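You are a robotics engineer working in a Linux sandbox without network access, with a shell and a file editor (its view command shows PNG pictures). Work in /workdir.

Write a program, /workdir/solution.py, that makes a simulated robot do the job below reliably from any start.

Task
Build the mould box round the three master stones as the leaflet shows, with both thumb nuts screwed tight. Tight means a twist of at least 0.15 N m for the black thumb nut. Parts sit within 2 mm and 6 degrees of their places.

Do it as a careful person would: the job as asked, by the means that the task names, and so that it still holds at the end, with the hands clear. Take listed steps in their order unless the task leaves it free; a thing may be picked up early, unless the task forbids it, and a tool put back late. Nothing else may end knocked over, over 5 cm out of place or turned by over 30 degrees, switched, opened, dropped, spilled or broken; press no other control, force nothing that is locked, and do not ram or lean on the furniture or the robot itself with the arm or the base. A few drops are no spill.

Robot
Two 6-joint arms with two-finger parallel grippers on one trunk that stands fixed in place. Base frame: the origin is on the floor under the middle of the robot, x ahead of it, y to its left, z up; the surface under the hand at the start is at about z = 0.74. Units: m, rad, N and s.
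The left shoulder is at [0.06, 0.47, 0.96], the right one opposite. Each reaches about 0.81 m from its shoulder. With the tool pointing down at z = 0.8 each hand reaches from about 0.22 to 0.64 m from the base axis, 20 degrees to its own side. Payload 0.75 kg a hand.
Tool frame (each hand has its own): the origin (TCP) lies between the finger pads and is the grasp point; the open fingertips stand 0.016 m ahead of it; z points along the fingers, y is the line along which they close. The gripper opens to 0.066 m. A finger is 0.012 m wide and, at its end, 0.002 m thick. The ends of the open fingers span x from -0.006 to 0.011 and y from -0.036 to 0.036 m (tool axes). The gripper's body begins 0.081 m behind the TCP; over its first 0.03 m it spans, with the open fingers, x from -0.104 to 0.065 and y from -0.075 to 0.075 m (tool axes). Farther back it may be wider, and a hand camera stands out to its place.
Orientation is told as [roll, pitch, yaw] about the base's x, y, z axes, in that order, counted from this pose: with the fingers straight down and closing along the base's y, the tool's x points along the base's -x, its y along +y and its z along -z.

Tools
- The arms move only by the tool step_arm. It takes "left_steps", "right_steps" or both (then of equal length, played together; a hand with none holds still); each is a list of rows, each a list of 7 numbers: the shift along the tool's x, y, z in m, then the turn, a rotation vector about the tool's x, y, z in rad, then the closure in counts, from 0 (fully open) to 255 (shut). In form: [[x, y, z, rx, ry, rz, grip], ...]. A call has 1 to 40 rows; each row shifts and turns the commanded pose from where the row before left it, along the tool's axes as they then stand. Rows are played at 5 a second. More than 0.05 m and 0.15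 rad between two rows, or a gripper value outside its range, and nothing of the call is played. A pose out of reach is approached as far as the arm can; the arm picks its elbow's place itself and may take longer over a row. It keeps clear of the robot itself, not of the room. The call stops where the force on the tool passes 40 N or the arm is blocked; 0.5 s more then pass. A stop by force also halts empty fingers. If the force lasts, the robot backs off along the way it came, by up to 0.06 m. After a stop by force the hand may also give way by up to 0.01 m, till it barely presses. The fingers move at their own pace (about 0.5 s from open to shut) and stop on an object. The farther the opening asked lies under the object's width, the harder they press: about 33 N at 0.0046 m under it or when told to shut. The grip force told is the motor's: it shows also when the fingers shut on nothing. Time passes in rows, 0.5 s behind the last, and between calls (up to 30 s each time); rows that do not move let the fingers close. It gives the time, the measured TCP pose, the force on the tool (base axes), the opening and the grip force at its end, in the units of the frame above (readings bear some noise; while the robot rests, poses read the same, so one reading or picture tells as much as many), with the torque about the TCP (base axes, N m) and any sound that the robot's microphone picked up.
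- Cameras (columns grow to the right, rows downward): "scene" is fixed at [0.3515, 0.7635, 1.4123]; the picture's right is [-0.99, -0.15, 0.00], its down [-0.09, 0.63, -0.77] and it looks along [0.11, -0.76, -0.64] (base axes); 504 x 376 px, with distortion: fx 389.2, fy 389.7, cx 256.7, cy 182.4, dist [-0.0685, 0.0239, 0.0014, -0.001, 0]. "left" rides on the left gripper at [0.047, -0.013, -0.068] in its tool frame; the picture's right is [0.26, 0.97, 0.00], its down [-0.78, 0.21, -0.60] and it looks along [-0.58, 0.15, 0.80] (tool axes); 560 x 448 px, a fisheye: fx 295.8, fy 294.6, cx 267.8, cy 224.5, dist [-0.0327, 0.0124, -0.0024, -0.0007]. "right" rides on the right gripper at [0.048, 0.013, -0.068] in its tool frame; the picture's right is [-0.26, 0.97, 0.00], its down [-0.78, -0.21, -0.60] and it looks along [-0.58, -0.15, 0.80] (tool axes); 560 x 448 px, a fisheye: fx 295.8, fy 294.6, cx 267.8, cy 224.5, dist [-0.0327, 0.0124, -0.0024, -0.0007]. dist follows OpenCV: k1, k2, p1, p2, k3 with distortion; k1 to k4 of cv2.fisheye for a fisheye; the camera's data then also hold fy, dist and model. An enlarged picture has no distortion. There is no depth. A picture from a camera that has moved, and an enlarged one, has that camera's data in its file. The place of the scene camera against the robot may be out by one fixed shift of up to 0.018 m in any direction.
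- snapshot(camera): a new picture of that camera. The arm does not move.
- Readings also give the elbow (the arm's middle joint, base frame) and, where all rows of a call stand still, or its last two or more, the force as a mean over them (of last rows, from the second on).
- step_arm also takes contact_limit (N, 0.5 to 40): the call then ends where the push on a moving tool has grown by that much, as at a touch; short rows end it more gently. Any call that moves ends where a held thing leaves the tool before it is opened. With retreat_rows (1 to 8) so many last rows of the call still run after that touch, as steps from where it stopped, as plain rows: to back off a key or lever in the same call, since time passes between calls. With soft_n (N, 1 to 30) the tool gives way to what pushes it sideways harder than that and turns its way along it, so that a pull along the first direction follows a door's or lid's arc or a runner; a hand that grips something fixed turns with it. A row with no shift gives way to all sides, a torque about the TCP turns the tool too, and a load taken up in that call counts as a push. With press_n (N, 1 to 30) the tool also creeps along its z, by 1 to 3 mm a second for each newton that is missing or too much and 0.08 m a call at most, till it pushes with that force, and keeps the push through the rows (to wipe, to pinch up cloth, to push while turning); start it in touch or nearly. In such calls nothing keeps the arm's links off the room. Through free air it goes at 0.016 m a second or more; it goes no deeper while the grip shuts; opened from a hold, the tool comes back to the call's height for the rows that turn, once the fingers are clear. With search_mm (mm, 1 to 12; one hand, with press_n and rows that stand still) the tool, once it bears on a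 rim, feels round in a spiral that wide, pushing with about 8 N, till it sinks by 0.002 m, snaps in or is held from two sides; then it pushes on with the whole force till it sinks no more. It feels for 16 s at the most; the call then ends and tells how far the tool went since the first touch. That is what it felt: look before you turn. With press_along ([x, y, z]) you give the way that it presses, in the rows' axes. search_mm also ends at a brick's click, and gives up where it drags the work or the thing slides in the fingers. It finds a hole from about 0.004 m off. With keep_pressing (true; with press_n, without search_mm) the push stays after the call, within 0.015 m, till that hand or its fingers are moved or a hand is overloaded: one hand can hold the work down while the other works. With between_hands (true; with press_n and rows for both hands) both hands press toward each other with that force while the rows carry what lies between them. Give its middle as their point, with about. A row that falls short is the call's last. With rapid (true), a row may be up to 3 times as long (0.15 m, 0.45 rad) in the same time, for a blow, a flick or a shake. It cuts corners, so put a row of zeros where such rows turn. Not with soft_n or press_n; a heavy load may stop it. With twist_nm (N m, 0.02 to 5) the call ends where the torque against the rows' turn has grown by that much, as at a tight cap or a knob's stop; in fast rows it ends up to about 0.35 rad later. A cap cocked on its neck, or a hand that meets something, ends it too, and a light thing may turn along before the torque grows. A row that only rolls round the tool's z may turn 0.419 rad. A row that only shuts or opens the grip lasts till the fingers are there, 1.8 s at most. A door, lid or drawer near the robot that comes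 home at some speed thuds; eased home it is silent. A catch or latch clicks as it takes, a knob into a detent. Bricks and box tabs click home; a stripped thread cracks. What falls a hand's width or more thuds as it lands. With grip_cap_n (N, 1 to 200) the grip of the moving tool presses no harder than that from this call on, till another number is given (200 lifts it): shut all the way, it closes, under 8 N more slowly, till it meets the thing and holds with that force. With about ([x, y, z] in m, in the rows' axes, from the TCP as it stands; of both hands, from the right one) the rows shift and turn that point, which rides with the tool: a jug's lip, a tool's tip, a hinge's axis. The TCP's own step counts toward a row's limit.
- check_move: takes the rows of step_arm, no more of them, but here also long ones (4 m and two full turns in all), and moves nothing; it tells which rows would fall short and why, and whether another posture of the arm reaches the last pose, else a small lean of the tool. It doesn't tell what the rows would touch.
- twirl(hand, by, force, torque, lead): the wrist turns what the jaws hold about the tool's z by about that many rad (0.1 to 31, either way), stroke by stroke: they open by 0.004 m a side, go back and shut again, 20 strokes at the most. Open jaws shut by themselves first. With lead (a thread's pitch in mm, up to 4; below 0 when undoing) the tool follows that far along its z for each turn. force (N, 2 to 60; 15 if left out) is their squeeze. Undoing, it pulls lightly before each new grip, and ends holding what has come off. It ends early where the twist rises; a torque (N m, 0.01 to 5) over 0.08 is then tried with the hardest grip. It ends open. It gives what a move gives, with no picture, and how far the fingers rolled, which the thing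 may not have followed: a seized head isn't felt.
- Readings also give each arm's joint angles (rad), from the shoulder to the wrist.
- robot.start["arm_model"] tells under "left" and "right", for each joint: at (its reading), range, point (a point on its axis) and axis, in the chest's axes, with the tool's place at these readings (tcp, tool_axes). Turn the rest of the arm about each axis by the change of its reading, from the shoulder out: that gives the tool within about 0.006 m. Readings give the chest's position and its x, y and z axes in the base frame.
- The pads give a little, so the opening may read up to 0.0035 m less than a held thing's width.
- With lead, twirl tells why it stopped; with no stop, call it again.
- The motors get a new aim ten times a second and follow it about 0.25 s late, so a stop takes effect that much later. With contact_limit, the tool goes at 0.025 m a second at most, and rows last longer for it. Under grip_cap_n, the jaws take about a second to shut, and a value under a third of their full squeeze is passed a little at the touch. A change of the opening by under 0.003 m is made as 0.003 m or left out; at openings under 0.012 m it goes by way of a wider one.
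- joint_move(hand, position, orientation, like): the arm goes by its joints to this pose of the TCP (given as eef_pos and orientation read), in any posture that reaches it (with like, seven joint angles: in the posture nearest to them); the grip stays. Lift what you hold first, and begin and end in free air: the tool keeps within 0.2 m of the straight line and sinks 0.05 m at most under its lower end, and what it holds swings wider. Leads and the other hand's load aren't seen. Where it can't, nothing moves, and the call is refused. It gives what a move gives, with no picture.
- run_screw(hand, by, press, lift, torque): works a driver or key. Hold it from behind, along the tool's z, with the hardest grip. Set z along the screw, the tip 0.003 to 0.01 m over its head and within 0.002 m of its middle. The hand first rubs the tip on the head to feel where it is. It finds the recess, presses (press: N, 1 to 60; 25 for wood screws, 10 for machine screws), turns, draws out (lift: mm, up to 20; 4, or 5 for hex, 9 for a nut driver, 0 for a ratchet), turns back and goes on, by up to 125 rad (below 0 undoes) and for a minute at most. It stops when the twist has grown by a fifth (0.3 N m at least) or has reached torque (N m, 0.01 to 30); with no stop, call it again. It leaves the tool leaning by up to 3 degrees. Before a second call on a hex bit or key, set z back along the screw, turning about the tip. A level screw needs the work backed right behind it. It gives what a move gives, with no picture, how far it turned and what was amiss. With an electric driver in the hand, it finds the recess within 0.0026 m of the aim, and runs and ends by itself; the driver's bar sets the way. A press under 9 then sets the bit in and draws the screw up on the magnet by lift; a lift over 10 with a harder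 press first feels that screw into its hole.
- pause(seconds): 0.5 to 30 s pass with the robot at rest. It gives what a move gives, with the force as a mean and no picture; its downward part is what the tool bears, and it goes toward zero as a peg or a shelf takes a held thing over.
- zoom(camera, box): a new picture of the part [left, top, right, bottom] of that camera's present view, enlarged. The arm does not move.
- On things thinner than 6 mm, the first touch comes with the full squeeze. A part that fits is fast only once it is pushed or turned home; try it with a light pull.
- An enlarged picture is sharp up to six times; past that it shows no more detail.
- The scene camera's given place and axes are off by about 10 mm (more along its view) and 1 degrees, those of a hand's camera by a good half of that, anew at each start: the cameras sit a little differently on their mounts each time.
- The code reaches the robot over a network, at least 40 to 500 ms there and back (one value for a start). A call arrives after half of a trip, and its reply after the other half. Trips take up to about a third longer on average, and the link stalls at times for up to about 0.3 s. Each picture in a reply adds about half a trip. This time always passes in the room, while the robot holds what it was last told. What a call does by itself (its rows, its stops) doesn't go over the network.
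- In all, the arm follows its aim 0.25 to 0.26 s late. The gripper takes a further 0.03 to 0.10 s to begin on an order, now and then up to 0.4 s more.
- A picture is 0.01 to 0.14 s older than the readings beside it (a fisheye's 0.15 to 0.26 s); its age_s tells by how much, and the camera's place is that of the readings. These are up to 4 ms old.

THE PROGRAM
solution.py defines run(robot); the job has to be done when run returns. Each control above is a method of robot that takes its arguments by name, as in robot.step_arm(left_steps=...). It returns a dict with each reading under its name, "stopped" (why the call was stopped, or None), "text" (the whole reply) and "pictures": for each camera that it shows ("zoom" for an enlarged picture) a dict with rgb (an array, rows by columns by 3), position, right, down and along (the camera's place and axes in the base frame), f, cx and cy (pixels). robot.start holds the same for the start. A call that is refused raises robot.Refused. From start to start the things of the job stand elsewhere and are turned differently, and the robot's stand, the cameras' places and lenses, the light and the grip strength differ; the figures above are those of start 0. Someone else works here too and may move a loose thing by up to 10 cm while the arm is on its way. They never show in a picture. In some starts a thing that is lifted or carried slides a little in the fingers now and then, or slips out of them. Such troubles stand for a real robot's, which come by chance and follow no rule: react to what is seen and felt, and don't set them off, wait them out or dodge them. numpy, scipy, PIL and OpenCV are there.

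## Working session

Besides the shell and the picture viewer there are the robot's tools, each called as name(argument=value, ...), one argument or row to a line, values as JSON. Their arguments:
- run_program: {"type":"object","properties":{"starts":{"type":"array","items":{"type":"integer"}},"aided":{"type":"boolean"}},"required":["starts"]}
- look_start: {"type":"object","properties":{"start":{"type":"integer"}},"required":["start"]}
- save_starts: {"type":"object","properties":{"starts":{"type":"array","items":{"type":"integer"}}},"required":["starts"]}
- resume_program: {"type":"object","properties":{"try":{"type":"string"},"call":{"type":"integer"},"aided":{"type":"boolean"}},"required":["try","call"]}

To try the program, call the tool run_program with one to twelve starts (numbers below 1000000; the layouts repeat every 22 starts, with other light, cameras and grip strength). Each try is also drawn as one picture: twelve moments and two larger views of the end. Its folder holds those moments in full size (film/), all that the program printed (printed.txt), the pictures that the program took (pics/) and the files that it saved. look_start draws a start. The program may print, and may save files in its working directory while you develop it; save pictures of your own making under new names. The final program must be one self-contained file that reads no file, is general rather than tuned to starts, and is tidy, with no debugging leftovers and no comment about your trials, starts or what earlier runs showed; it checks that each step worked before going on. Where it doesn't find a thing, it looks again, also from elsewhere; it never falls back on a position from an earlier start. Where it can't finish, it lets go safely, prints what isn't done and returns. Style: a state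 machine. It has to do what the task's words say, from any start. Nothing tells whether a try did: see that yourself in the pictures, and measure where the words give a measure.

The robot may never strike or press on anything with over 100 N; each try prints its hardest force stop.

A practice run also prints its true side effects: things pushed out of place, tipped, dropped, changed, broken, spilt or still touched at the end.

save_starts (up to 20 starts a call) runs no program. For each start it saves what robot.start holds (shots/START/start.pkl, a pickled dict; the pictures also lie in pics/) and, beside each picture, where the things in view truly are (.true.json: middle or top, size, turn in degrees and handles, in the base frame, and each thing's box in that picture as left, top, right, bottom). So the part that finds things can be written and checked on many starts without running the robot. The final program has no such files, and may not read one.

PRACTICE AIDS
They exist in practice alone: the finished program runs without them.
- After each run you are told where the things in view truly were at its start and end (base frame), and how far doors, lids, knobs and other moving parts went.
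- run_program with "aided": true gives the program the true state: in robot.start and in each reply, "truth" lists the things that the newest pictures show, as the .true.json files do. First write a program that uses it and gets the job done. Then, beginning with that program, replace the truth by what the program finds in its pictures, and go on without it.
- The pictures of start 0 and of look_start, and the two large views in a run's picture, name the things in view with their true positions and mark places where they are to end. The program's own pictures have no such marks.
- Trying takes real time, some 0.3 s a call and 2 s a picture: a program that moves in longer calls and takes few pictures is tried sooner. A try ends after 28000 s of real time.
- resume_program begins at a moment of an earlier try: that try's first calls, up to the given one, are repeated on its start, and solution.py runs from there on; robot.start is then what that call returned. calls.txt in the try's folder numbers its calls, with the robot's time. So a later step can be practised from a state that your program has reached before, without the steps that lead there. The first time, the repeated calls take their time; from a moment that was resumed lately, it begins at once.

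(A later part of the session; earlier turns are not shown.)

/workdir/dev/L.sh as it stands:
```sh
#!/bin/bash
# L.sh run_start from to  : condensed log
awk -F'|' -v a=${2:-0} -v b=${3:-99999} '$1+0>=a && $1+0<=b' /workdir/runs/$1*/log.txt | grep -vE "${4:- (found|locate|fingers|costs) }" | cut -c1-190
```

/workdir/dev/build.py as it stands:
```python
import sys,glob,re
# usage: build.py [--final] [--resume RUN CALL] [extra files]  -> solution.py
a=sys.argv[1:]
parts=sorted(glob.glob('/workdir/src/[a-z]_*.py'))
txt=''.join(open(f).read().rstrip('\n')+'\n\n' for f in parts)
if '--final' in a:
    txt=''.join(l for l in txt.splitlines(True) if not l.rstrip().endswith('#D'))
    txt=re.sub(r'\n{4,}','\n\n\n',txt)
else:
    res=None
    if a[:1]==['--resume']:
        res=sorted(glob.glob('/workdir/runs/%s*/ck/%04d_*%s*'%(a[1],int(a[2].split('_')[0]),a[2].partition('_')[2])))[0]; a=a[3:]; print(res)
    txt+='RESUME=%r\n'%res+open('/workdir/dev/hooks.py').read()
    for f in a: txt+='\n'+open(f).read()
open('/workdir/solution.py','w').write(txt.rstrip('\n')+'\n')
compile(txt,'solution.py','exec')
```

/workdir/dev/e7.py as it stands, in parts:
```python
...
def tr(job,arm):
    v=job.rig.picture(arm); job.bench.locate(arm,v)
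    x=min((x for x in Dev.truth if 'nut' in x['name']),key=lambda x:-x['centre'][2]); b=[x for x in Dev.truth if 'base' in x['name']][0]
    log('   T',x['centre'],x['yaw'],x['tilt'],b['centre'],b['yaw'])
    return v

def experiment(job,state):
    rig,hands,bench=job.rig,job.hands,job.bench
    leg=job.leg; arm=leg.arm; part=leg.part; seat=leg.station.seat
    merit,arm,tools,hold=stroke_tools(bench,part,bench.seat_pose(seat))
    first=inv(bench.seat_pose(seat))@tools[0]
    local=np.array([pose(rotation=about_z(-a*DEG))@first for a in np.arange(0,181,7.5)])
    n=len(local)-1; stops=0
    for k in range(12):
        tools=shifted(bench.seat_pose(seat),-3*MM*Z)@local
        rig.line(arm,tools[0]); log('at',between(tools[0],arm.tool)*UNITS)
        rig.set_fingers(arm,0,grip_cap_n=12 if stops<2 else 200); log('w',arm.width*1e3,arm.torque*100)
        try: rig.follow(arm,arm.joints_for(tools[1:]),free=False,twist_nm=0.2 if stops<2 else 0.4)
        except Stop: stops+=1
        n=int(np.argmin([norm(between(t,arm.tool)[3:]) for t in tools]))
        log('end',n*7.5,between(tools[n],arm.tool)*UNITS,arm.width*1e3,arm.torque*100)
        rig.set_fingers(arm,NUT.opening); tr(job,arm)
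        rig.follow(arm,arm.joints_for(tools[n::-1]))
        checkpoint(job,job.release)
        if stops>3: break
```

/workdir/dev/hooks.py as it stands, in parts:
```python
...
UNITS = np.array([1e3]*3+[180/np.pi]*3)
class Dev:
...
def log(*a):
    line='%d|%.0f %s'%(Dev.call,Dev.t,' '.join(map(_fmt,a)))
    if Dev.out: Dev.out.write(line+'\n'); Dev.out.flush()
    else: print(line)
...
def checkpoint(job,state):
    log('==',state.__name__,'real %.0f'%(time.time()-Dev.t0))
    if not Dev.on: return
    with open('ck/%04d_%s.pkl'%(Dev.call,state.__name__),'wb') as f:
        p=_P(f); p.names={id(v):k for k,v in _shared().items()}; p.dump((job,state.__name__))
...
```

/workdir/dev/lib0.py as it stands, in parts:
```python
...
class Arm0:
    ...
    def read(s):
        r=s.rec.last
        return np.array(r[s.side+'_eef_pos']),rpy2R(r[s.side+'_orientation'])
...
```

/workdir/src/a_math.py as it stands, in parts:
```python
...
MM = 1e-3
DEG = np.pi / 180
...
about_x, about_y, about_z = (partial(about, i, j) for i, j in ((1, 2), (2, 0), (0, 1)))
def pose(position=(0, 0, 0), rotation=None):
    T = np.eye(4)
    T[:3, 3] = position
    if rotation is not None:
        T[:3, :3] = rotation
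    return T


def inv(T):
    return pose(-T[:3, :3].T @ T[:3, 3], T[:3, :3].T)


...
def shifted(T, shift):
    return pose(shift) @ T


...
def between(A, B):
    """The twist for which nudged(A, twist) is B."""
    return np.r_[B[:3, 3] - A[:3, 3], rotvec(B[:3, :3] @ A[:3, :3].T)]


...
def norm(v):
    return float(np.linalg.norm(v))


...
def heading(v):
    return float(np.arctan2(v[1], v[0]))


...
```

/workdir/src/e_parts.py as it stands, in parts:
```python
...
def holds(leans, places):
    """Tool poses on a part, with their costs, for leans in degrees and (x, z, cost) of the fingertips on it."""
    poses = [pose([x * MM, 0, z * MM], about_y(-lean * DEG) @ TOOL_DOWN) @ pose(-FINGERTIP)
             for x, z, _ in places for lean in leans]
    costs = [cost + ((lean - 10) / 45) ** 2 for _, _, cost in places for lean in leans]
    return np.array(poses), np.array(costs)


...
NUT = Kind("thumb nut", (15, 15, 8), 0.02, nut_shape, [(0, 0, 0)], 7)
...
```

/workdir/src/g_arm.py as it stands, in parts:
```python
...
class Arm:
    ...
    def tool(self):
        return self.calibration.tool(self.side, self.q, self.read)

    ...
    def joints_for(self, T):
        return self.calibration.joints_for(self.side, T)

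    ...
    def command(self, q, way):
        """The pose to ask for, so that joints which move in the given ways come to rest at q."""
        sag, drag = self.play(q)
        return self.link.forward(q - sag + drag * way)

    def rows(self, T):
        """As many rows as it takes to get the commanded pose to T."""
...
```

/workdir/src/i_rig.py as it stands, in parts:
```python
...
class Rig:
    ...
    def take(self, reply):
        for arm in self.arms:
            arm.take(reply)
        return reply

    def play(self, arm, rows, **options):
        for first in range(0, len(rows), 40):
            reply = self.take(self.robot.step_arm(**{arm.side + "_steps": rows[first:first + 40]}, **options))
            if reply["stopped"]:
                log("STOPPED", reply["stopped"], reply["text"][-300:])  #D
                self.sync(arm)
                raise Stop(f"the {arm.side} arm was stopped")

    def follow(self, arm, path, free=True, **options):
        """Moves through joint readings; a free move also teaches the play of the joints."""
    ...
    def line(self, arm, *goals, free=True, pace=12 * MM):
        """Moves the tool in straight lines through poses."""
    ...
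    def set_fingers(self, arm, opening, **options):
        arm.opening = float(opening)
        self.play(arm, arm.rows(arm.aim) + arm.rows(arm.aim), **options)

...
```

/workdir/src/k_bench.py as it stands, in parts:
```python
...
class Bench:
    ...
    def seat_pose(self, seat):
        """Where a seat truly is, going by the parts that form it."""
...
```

```bash
cd /workdir; dev/L.sh 023 0 9999 " (locate|==) " | cut -c1-400; grep STOPPED runs/023*/log.txt | head -2
```

```text
132|285 at [0.3 -0.9 -1.1 0.1 -0.2 -0.0]
133|287 w 28.60 [-2.0 -15.0 0.0]
134|296 end 180.00 [-1.0 0.5 -1.1 0.0 -0.0 0.1] 28.60 [18.0 -40.0 17.0]
136|297    T [0.515, -0.125, 0.82] -95.00 0 [0.514, 0.009, 0.785] -90.00
138|304 at [-0.6 -0.4 -1.6 0.1 -0.0 -0.1]
139|306 w 28.60 [14.0 0.0 -2.0]
140|316 end 180.00 [-2.6 -0.5 -4.3 -0.3 0.5 -0.1] 28.60 [-34.0 21.0 -3.0]
142|317    T [0.513, -0.126, 0.82] 85.00 0 [0.513, 0.009, 0.785] -90.00
144|325 at [0.8 0.1 1.5 0.2 -0.0 0.2]
145|327 w 28.60 [11.0 -21.0 -1.0]
146|336 end 180.00 [-1.2 0.8 1.0 0.2 -0.1 0.1] 28.60 [39.0 -35.0 11.0]
148|337    T [0.514, -0.125, 0.819] -95.00 0 [0.514, 0.01, 0.785] -90.00
150|344 at [-0.1 -0.0 -1.5 -0.1 0.1 0.1]
151|346 w 28.60 [25.0 -38.0 -5.0]
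152|354 end 180.00 [-1.0 0.3 -1.6 0.0 0.1 0.1] 28.60 [26.0 -47.0 13.0]
154|356    T [0.514, -0.125, 0.819] 85.00 0 [0.514, 0.009, 0.785] -90.00
156|363 at [-0.9 0.7 -1.8 -0.0 -0.0 0.0]
157|365 w 28.60 [-4.0 -14.0 -1.0]
158|374 end 180.00 [0.3 -0.2 0.9 0.3 -0.2 -0.3] 28.60 [-16.0 32.0 -7.0]
160|375    T [0.515, -0.125, 0.818] -95.00 0 [0.514, 0.01, 0.785] -90.00
162|382 at [0.1 0.0 -0.0 0.0 -0.0 0.1]
163|385 w 28.60 [18.0 -35.0 -7.0]
164|394 end 180.00 [0.3 0.7 -0.0 0.0 -0.0 -0.0] 28.60 [-12.0 4.0 -1.0]
166|395    T [0.516, -0.124, 0.818] 85.00 0 [0.515, 0.01, 0.785] -90.00
168|403 at [-0.4 -0.1 -2.7 -0.2 0.2 -0.1]
169|405 w 28.60 [-11.0 32.0 3.0]
170|411 end 180.00 [-0.7 0.6 -2.4 -0.2 0.5 0.8] 28.60 [16.0 -43.0 28.0]
172|412    T [0.515, -0.125, 0.817] -93.00 0 [0.514, 0.01, 0.785] -90.00
174|420 at [1.8 0.5 2.0 0.2 -0.2 0.1]
175|422 w 28.60 [21.0 -48.0 -4.0]
176|431 end 180.00 [-0.5 0.3 -0.2 -0.0 -0.1 0.3] 29.00 [-29.0 29.0 -2.0]
178|432    T [0.515, -0.124, 0.817] -100.00 0 [0.514, 0.01, 0.785] -90.00
180|440 at [0.7 0.1 -0.9 -0.3 0.1 0.0]
181|442 w 29.00 [-28.0 48.0 0.0]
182|448 end 180.00 [-0.3 -0.3 -0.4 -0.1 0.3 0.0] 29.00 [-14.0 22.0 0.0]
184|449    T [0.514, -0.124, 0.817] -100.00 0 [0.514, 0.011, 0.785] -90.00
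186|457 at [1.5 0.8 1.0 -0.0 0.2 0.1]
187|459 w 29.00 [13.0 -6.0 2.0]
188|468 end 180.00 [1.7 -2.7 -0.7 -0.2 -0.1 0.2] 28.60 [-31.0 29.0 -3.0]
190|469    T [0.513, -0.123, 0.817] -101.00 0 [0.514, 0.012, 0.785] -90.00
192|477 at [0.2 0.7 0.5 0.1 -0.3 0.0]
193|478 w 29.00 [-4.0 -3.0 2.0]
194|487 end 180.00 [-0.7 -0.2 -0.4 -0.0 0.4 0.0] 29.00 [19.0 -43.0 19.0]
196|488    T [0.513, -0.123, 0.817] -101.00 0 [0.514, 0.012, 0.785] -90.00
198|496 at [0.0 -1.5 -1.2 -0.0 0.2 -0.0]
199|498 w 29.00 [5.0 5.0 1.0]
200|506 end 180.00 [-2.6 0.7 0.6 -0.0 0.3 0.2] 29.00 [-30.0 25.0 -1.0]
202|507    T [0.512, -0.123, 0.817] -101.00 0 [0.513, 0.012, 0.785] -91.00
```

```bash
cd /workdir; python - <<'EOF'
s=open('dev/e7.py').read()
s=s[:s.index('    n=len(local)-1')]+'''
    for cap,tw in ((20,0.15),(200,0.1),(200,0.2),(200,0.3),(200,0.5),(200,None)):
        tools=shifted(bench.seat_pose(seat),-4*MM*Z)@local[:13]
        rig.line(arm,tools[0]); log('at',between(tools[0],arm.tool)*UNITS)
        rig.set_fingers(arm,0,grip_cap_n=cap); log('w',cap,tw,arm.width*1e3,arm.torque*100)
        try: rig.follow(arm,arm.joints_for(tools[1:]),free=False,**({'twist_nm':tw} if tw else {}))
        except Stop: pass
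        n=int(np.argmin([norm(between(t,arm.tool)[3:]) for t in tools]))
        log('end',n*7.5,between(tools[n],arm.tool)*UNITS,arm.width*1e3,arm.torque*100)
        rig.set_fingers(arm,NUT.opening); tr(job,arm)
        rig.follow(arm,arm.joints_for(tools[n::-1]))
        checkpoint(job,job.release)
'''
open('dev/e8.py','w').write(s)
EOF
python dev/build.py --resume 023_start0 203 dev/e8.py
```

```text
/workdir/runs/023_start0/ck/0203_release.pkl
```

resume_program(
  try="023_start0",
  call=203,
  aided=true,
)

```text
start 0: the program ran to its end; ended at 592 s after 37 calls; force stops 0; side effects: none; picture: runs/024_start0/film.png
truly, at the start (base frame, m): oval master stone middle [0.383, -0.349, 0.758], turned -93.0 degrees; orange sprue cone middle [0.37, 0.305, 0.768], turned 78.0 degrees; round master stone middle [0.361, -0.165, 0.758], turned -24.0 degrees; orange sprue cone middle [0.434, 0.355, 0.768], turned -52.0 degrees; small master stone middle [0.37, -0.01, 0.758], turned -32.0 degrees; orange sprue cone middle [0.464, 0.299, 0.768], turned -119.0 degrees; long white wall middle [0.493, 0.214, 0.774], turned 0.0 degrees; long white wall middle [0.493, 0.259, 0.774], turned 0.0 degrees; teal cross wall middle [0.553, -0.196, 0.771], turned 0.0 degrees; teal cross wall middle [0.553, -0.243, 0.771], turned 0.0 degrees; teal cross wall middle [0.553, -0.29, 0.771], turned 0.0 degrees; teal cross wall middle [0.553, -0.337, 0.771], turned 0.0 degrees; black thumb nut middle [0.619, 0.303, 0.757], turned 88.0 degrees; black thumb nut middle [0.626, 0.415, 0.755], turned -162.0 degrees; mould box base middle [0.513, 0.009, 0.785], turned -90.0 degrees; casting work board middle [0.493, 0.009, 0.754], turned -90.0 degrees
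truly, at the end (base frame, m): oval master stone middle [0.383, -0.349, 0.758], turned -93.0 degrees; orange sprue cone middle [0.37, 0.305, 0.768], turned 78.0 degrees; round master stone middle [0.361, -0.165, 0.758], turned -24.0 degrees; orange sprue cone middle [0.434, 0.355, 0.768], turned -52.0 degrees; small master stone middle [0.37, -0.01, 0.758], turned -32.0 degrees; orange sprue cone middle [0.464, 0.299, 0.768], turned -119.0 degrees; long white wall middle [0.493, 0.214, 0.774], turned 0.0 degrees; long white wall middle [0.493, 0.259, 0.774], turned 0.0 degrees; teal cross wall middle [0.553, -0.196, 0.771], turned 0.0 degrees; teal cross wall middle [0.553, -0.243, 0.771], turned 0.0 degrees; teal cross wall middle [0.553, -0.29, 0.771], turned 0.0 degrees; teal cross wall middle [0.553, -0.337, 0.771], turned 0.0 degrees; black thumb nut middle [0.514, -0.089, 0.817], turned -102.0 degrees; black thumb nut middle [0.627, 0.416, 0.754], turned -162.0 degrees; casting work board middle [0.493, 0.009, 0.754], turned -90.0 degrees; mould box base middle [0.519, 0.046, 0.785], turned -92.0 degrees
calls 240 t 591.6 real 368 seated 1 setbacks 0
```

```bash
cd /workdir; dev/L.sh 024 0 9999 " (locate|==) " | cut -c1-400; python - <<'EOF'
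import pickle,glob
f=open(glob.glob('runs/024*')[0]+'/replies.pkl','rb')
while True:
    try: c,n,kw,r=pickle.load(f)
    except EOFError: break
    if n=='step_arm' and ('twist_nm' in kw or r['stopped']): print(c,r['stopped'],r['right_finger_force'],[l for l in r['text'].splitlines() if not l.startswith(('left','right','chest'))])
EOF
```

```text
204|515 at [0.1 0.8 -0.8 -0.0 0.2 0.1]
205|517 w 20 0.15 28.60 [28.0 -29.0 -3.0]
206|522 STOPPED stopped in row 12 (right hand): the held thing left the tool; the commanded pose is now the measured one : [0.264, -0.3099, 1.1219]
right joints allow a turn about the tool's z of: [3.316, -2.618]
chest position: [-0.0, -0.0001, 0.9599]
chest axes: [[1.0, 0.0, 0.0], [0.0, 1.0, 0.0], [0.0, 0.0, 1.0]]
stopped in row 12 (right hand): the held thing left the tool; the commanded pose is now the measured one
207|523 end 75.00 [-1.6 -1.6 -3.4 -0.5 0.8 -1.7] 0.00 [20.0 -35.0 -1.0]
209|524    T [0.528, -0.107, 0.817] -100.00 0 [0.527, 0.027, 0.785] -89.00
211|529 at [3.4 -3.5 0.8 0.1 -0.3 -0.4]
212|530 w 200 0.10 0.00 [-2.0 -15.0 0.0]
213|536 end 90.00 [-2.5 3.0 0.1 0.1 0.2 0.5] 0.00 [-15.0 33.0 -4.0]
215|537    T [0.516, -0.091, 0.817] -102.00 0 [0.52, 0.043, 0.785] -92.00
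217|543 at [-1.5 1.9 -1.8 0.0 0.1 0.4]
218|544 w 200 0.20 0.00 [7.0 -22.0 -2.0]
219|550 end 90.00 [-2.3 1.9 0.2 0.1 0.1 0.1] 0.00 [14.0 -34.0 4.0]
221|551    T [0.516, -0.091, 0.817] -102.00 0 [0.519, 0.043, 0.785] -92.00
223|556 at [-0.6 1.4 1.7 0.1 -0.1 0.1]
224|558 w 200 0.30 0.00 [-2.0 -10.0 4.0]
225|564 end 90.00 [-1.0 2.1 -0.7 0.1 -0.0 0.3] 0.00 [17.0 -35.0 3.0]
227|565    T [0.514, -0.089, 0.817] -102.00 0 [0.519, 0.046, 0.785] -92.00
229|570 at [-0.5 0.2 -1.3 -0.3 0.3 -0.1]
230|571 w 200 0.50 0.00 [2.0 15.0 0.0]
231|575 end 90.00 [-2.3 1.2 -1.5 -0.1 0.2 0.3] 0.00 [22.0 -33.0 9.0]
233|576    T [0.514, -0.089, 0.817] -102.00 0 [0.519, 0.046, 0.785] -92.00
235|582 at [0.9 -0.3 0.4 0.1 -0.1 -0.1]
236|583 w 200 None 0.00 [13.0 -37.0 0.0]
237|586 end 90.00 [-1.5 1.0 -0.4 -0.0 -0.1 0.3] 0.00 [-13.0 16.0 0.0]
239|588    T [0.514, -0.089, 0.817] -102.00 0 [0.519, 0.046, 0.785] -92.00
206 stopped in row 12 (right hand): the held thing left the tool; the commanded pose is now the measured one 0.2 ['t: 522.0', 'stopped in row 12 (right hand): the held thing left the tool; the commanded pose is now the measured one']
213 None 25.2 ['t: 536.0']
219 None 24.1 ['t: 550.1']
225 None 17.3 ['t: 563.5']
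231 None 17.5 ['t: 575.0']
```

```bash
cd /workdir; python - <<'EOF'
s=open('dev/e7.py').read()
s=s[:s.index('    n=len(local)-1')]+'''
    def creep(cap,count,step):
        tools=shifted(bench.seat_pose(seat),-4*MM*Z)@np.array([pose(rotation=about_z(-a*DEG))@local[6] for a in np.arange(count+1)*step])
        rig.line(arm,tools[0]); log('at',between(tools[0],arm.tool)*UNITS)
        rig.set_fingers(arm,0,grip_cap_n=cap); log('w',cap,arm.width*1e3,arm.torque*100)
        q=arm.joints_for(tools)
        for i in range(1,count+1):
            rig.play(arm,arm.rows(arm.command(q[i],np.clip((q[i]-q[i-1])/0.0007,-1,1))))
            x=min((x for x in Dev.truth if 'nut' in x['name']),key=lambda x:-x['centre'][2]); b=[x for x in Dev.truth if 'base' in x['name']][0]
            log(' ',i*step,between(tools[i],arm.tool)*UNITS,arm.width*1e3,arm.torque*100,'tz',arm.torque@arm.tool[:3,2]*-100,x['centre'],x['yaw'],b['yaw'])
        rig.set_fingers(arm,NUT.opening); tr(job,arm)
    tools=shifted(bench.seat_pose(seat),-4*MM*Z)@local
    rig.follow(arm,arm.joints_for(tools[:7]))
    creep(12,6,3); creep(200,8,2); creep(200,6,3)
    checkpoint(job,job.release)
    rig.line(arm,shifted(bench.seat_pose(seat),-4*MM*Z)@pose(rotation=about_z(heading((inv(bench.seat_pose(seat))@arm.tool)[:3,0])+np.pi))@NUT.holds[3]@pose([3.6*MM,0,0]))
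    for tq in (0.2,0.4):
        r=rig.take(rig.robot.twirl(hand=arm.side,by=0.6,torque=tq)); log(r['stopped'],[l for l in r['text'].splitlines() if not l.startswith(('left','right','chest'))]); tr(job,arm)
'''
open('dev/e8.py','w').write(s)
EOF
python dev/build.py --resume 023_start0 203 dev/e8.py
```

```text
/workdir/runs/023_start0/ck/0203_release.pkl
```

resume_program(
  try="023_start0",
  call=203,
  aided=true,
)

```text
start 0: the program ran to its end; ended at 570 s after 38 calls; force stops 0; side effects: none; picture: runs/025_start0/film.png
truly, at the start (base frame, m): oval master stone middle [0.383, -0.349, 0.758], turned -93.0 degrees; orange sprue cone middle [0.37, 0.305, 0.768], turned 78.0 degrees; round master stone middle [0.361, -0.165, 0.758], turned -24.0 degrees; orange sprue cone middle [0.434, 0.355, 0.768], turned -52.0 degrees; small master stone middle [0.37, -0.01, 0.758], turned -32.0 degrees; orange sprue cone middle [0.464, 0.299, 0.768], turned -119.0 degrees; long white wall middle [0.493, 0.214, 0.774], turned 0.0 degrees; long white wall middle [0.493, 0.259, 0.774], turned 0.0 degrees; teal cross wall middle [0.553, -0.196, 0.771], turned 0.0 degrees; teal cross wall middle [0.553, -0.243, 0.771], turned 0.0 degrees; teal cross wall middle [0.553, -0.29, 0.771], turned 0.0 degrees; teal cross wall middle [0.553, -0.337, 0.771], turned 0.0 degrees; black thumb nut middle [0.619, 0.303, 0.757], turned 88.0 degrees; black thumb nut middle [0.626, 0.415, 0.755], turned -162.0 degrees; mould box base middle [0.513, 0.009, 0.785], turned -90.0 degrees; casting work board middle [0.493, 0.009, 0.754], turned -90.0 degrees
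truly, at the end (base frame, m): oval master stone middle [0.383, -0.349, 0.758], turned -93.0 degrees; orange sprue cone middle [0.37, 0.305, 0.768], turned 78.0 degrees; round master stone middle [0.361, -0.165, 0.758], turned -24.0 degrees; orange sprue cone middle [0.434, 0.355, 0.768], turned -52.0 degrees; small master stone middle [0.37, -0.01, 0.758], turned -32.0 degrees; orange sprue cone middle [0.464, 0.299, 0.768], turned -119.0 degrees; long white wall middle [0.493, 0.214, 0.774], turned 0.0 degrees; long white wall middle [0.493, 0.259, 0.774], turned 0.0 degrees; teal cross wall middle [0.553, -0.196, 0.771], turned 0.0 degrees; teal cross wall middle [0.553, -0.243, 0.771], turned 0.0 degrees; teal cross wall middle [0.553, -0.29, 0.771], turned 0.0 degrees; teal cross wall middle [0.553, -0.337, 0.771], turned 0.0 degrees; black thumb nut middle [0.52, -0.12, 0.817], turned -103.0 degrees; black thumb nut middle [0.627, 0.416, 0.754], turned -162.0 degrees; mould box base middle [0.526, 0.014, 0.785], turned -92.0 degrees; casting work board middle [0.493, 0.009, 0.754], turned -90.0 degrees
calls 241 t 570.0 real 93 seated 1 setbacks 0
```

```bash
cd /workdir; grep -vE " (locate|==) " runs/025*/log.txt | cut -c1-500
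```

```text
205|518 at [0.3 1.3 1.1 0.1 -0.1 0.0]
206|520 w 12 29.20 [-9.0 19.0 -3.0]
207|521   3 [-0.7 1.7 1.1 -0.2 -0.2 0.7] 29.30 [-16.0 38.0 21.0] tz 14.63 [0.514, -0.123, 0.817] -101.00 -90.00
208|521   6 [-0.7 1.8 1.2 0.1 0.0 0.8] 29.50 [-24.0 29.0 21.0] tz 16.38 [0.514, -0.123, 0.817] -101.00 -90.00
209|522   9 [-0.7 1.9 1.1 -0.2 -0.0 0.7] 29.30 [-18.0 36.0 17.0] tz 11.48 [0.514, -0.123, 0.817] -101.00 -90.00
210|523   12 [-0.9 1.2 1.1 0.1 -0.2 0.6] 29.30 [27.0 -20.0 12.0] tz 13.83 [0.514, -0.123, 0.817] -101.00 -90.00
211|524   15 [-1.3 0.8 1.2 -0.1 -0.1 0.2] 29.00 [13.0 -39.0 8.0] tz 13.44 [0.514, -0.123, 0.817] -101.00 -90.00
212|525   18 [-1.4 0.8 1.2 -0.2 0.0 0.5] 29.00 [-19.0 41.0 9.0] tz 3.66 [0.514, -0.123, 0.817] -101.00 -90.00
214|526    T [0.514, -0.123, 0.817] -101.00 0 [0.514, 0.012, 0.785] -90.00
215|528 at [-0.0 0.8 -0.7 -0.2 0.2 0.2]
216|530 w 200 28.60 [0.0 29.0 5.0]
217|530   2 [-1.7 0.7 -0.6 0.1 -0.2 1.5] 28.60 [-19.0 46.0 43.0] tz 34.68 [0.513, -0.123, 0.817] -101.00 -90.00
218|531   4 [-2.0 0.8 -0.6 -0.1 -0.4 1.8] 28.80 [10.0 -35.0 48.0] tz 52.99 [0.513, -0.123, 0.817] -101.00 -90.00
219|532   6 [-2.9 1.4 -0.5 -0.1 0.1 2.0] 28.80 [22.0 -32.0 42.0] tz 46.25 [0.512, -0.122, 0.817] -102.00 -91.00
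220|533   8 [-2.8 2.4 -0.6 -0.1 0.1 1.7] 29.00 [-21.0 38.0 45.0] tz 38.60 [0.512, -0.122, 0.817] -102.00 -91.00
221|533   10 [-2.8 2.0 -0.6 -0.1 -0.0 1.7] 28.80 [-25.0 36.0 42.0] tz 36.32 [0.512, -0.122, 0.817] -102.00 -91.00
222|534   12 [-2.6 2.4 -0.5 0.0 0.1 1.5] 28.80 [-24.0 40.0 37.0] tz 30.80 [0.512, -0.122, 0.817] -102.00 -91.00
223|535   14 [-2.6 2.4 -0.6 -0.0 -0.1 1.5] 28.60 [-26.0 30.0 29.0] tz 24.95 [0.512, -0.122, 0.817] -102.00 -91.00
224|536   16 [-2.5 2.3 -0.6 0.1 0.0 1.4] 28.60 [-21.0 36.0 27.0] tz 21.79 [0.512, -0.122, 0.817] -102.00 -91.00
226|537    T [0.512, -0.122, 0.817] -102.00 0 [0.515, 0.012, 0.785] -91.00
227|539 at [-1.0 -0.1 0.7 0.0 0.1 -0.1]
228|540 w 200 28.60 [9.0 0.0 1.0]
229|541   3 [-1.2 0.3 0.8 0.0 -0.2 1.8] 28.80 [-21.0 40.0 50.0] tz 42.73 [0.513, -0.122, 0.817] -102.00 -91.00
230|542   6 [-0.9 1.1 0.8 0.2 -0.3 1.8] 28.80 [-14.0 42.0 43.0] tz 35.44 [0.513, -0.122, 0.817] -102.00 -91.00
231|543   9 [-0.9 1.1 0.8 -0.1 -0.0 1.6] 29.00 [-28.0 23.0 47.0] tz 43.47 [0.513, -0.122, 0.817] -102.00 -91.00
232|544   12 [-0.7 2.0 0.9 0.0 -0.2 1.6] 28.80 [-20.0 36.0 34.0] tz 28.39 [0.513, -0.122, 0.817] -102.00 -91.00
233|544   15 [-0.6 2.2 0.8 0.2 -0.3 1.2] 28.60 [-15.0 37.0 27.0] tz 21.25 [0.513, -0.122, 0.817] -102.00 -91.00
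234|545   18 [-0.7 1.9 0.8 0.1 0.1 0.9] 28.30 [-23.0 22.0 29.0] tz 26.43 [0.513, -0.122, 0.817] -102.00 -91.00
236|546    T [0.513, -0.122, 0.817] -102.00 0 [0.516, 0.012, 0.785] -91.00
238|562 the twist at the wrist rose to the torque asked for ['t: 562.4', 'fingers rolled: 0.087', 'strokes: 2', 'stopped: the twist at the wrist rose to the torque asked for']
239|562    T [0.514, -0.121, 0.817] -102.00 0 [0.518, 0.013, 0.785] -92.00
240|570 None ['t: 570.0', 'fingers rolled: 0.593', 'strokes: 1']
241|570    T [0.52, -0.12, 0.817] -103.00 0 [0.526, 0.014, 0.785] -92.00
```

```bash
cd /workdir; cat dev/s3.py; cat dev/load.py dev/tr.py; timeout 500 python dev/fake.py "[4,9,10,13,6]"
```

```text
sys_argv=__import__('sys').argv; sys_argv[1:]=['none']
exec(open('/workdir/dev/s2.py').read())
def detail(b,kind,T,without,variants):
    things=b.things(without)
    for name,V in variants:
        o=[]
        for arm in b.rig.arms:
            c=hold_costs(arm,kind,T,V@kind.holds,things).min(1)+kind.hold_costs
            o.append(' '.join('%.0f:%.1f'%(np.degrees(np.arctan2(h[0,2],-h[2,2])),x) for h,x in zip(kind.holds,c) if np.isfinite(x)))
        print('   ',name,o)
V=[('%d/%d'%(y,r),pose([0,y*MM,0],about_x(r*DEG))) for y,r in((0,0),(3,0),(-3,0),(3,-7),(-3,7),(3,-11),(-3,11))]
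for s,k in((4,OVAL),(5,SMALL),(6,OVAL),(14,OVAL),(10,SMALL)):
    job,b=setup(s); p=b.of_kind(k)[0]; print(s,k.name); detail(b,k,p.T,[p],V if s!=10 else V[:1])
print(len(free_spots(b,SMALL)))
for T in free_spots(b,SMALL)[::5]: print(T[:2,3],heading(T[:3,0])/DEG,end=''); detail(b,SMALL,T,[],V[:1])
import sys,pickle,glob,time; sys.path.insert(0,'/workdir/dev')
for _f in sorted(glob.glob('/workdir/src/[a-y]_*.py')): exec(compile(open(_f).read(),_f,'exec'))
exec(compile(open('/workdir/dev/hooks.py').read(),'/workdir/dev/hooks.py','exec')); Dev.on=False
np.set_printoptions(linewidth=200,suppress=True,precision=3)
def draw(view,edges=None,support=None,scale=1,im=None):
    if im is None:
        im=np.clip(view.rgb,0,255).astype(np.uint8).copy()
        if scale!=1: im=cv2.resize(im,None,fx=scale,fy=scale,interpolation=cv2.INTER_CUBIC)
    if edges is not None and edges.count:
        for i,p in enumerate(edges.pixels):
            s=1 if support is None else support[i]
            c=(0,255,0) if s>0.4 else (255,255,0) if s>0.15 else (255,0,0)
            cv2.circle(im,tuple(int(round(16*((v+.5)*scale-.5))) for v in p),12,c,-1,cv2.LINE_AA,4)
    return im
def tile(ims,cols,f='/workdir/pics/m1.png',scale=1,labels=None):
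    H=max(i.shape[0] for i in ims);W=max(i.shape[1] for i in ims)
    out=np.zeros(((len(ims)+cols-1)//cols*H,min(cols,len(ims))*W,3),np.uint8)
    for k,i in enumerate(ims):
        out[k//cols*H:k//cols*H+i.shape[0],k%cols*W:k%cols*W+i.shape[1]]=i
        if labels: cv2.putText(out,str(labels[k]),(k%cols*W+4,k//cols*H+18),0,0.55,(255,0,255),2)
    if scale!=1: out=cv2.resize(out,None,fx=scale,fy=scale,interpolation=cv2.INTER_AREA)
    cv2.imwrite(f,out[...,::-1])
sys.path.insert(0,'/workdir'); import tools_truth
NAMES={'oval master stone':OVAL,'round master stone':ROUND,'small master stone':SMALL,'orange sprue cone':CONE,'black thumb nut':NUT,'long white wall':LONG,'teal cross wall':CROSS}
def true_parts(s):
    seen={}
    for x in tools_truth.truth(s%22)+tools_truth.truth(s%22+22): seen[(x['name'],tuple(np.round(x['centre'],2)))]=x
    out=[]
    for x in seen.values():
        if x['name'] in NAMES:
            k=NAMES[x['name']]
            if any(o[0] is k and norm(o[1][:3,3]-x['centre'])<.01 for o in out): continue
            out.append((k,pose(x['centre'],about_z((x['yaw']+(90 if k.material==STONE else 0))*DEG)),x['tilt']))
        if 'base' in x['name']: B=pose([*x['centre'][:2],BASE_TOP])
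    return B,out
4 [0.463 0.009] l:sma_10 r:sma>38 r:rou>20 !!NOWAY(oval stone) l:con>38 l:con>20 l:con>10 l:lon>38/-20 l:lon>10/0 r:cro>10/-24 r:cro>38/-12 l:cro>38/-12 r:cro>20/-24 r:cro>10/-24 l:thu>45 l:thu>0
   7.6s
9 [ 0.513 -0.041] r:ova_0 r:sma>38 l:ova>38 r:rou>20 l:con>45 l:con>20 r:con>10 l:lon>50/-72 l:lon>30/-20 r:cro>30/-12 l:cro>38/-12 r:cro>38/-12 r:cro>10/-24 r:cro>10/-24 l:thu>10 !!NOWAY(right thumb nut)
   7.2s
10 [ 0.463 -0.091] r:sma>50 r:ova_0 l:ova>38 r:rou>0 l:con>30 l:con>38 r:con>20 l:con>20 l:lon>50/-60 l:lon>38/0 r:cro>38/-12 r:cro>10/-24 r:cro>10/-24 r:cro>10/-24 l:thu_0 l:thu>10 r:thu>10
   11.1s
13 [ 0.463 -0.091] r:ova>38 r:sma>38 r:rou>10 r:con>55 l:con>20 !!NOWAY(cone of the small stone) l:lon>50/-60 l:lon>38/0 r:cro>38/-12 r:cro>10/-24 r:cro>10/-24 r:cro>10/-24 l:thu_0 l:thu>10 r:thu>10
   7.9s
6 [ 0.563 -0.041] r:sma>38 r:rou>30 !!NOWAY(oval stone) l:con>55 r:con>38 l:con>30 l:lon>38/-20 r:lon>50/-85 l:lon>38/-20 r:cro>45/-12 l:cro>45/-12 r:cro>45/-12 r:cro>20/-24 r:cro>10/-24 l:thu>30 r:thu>20
   5.6s
```

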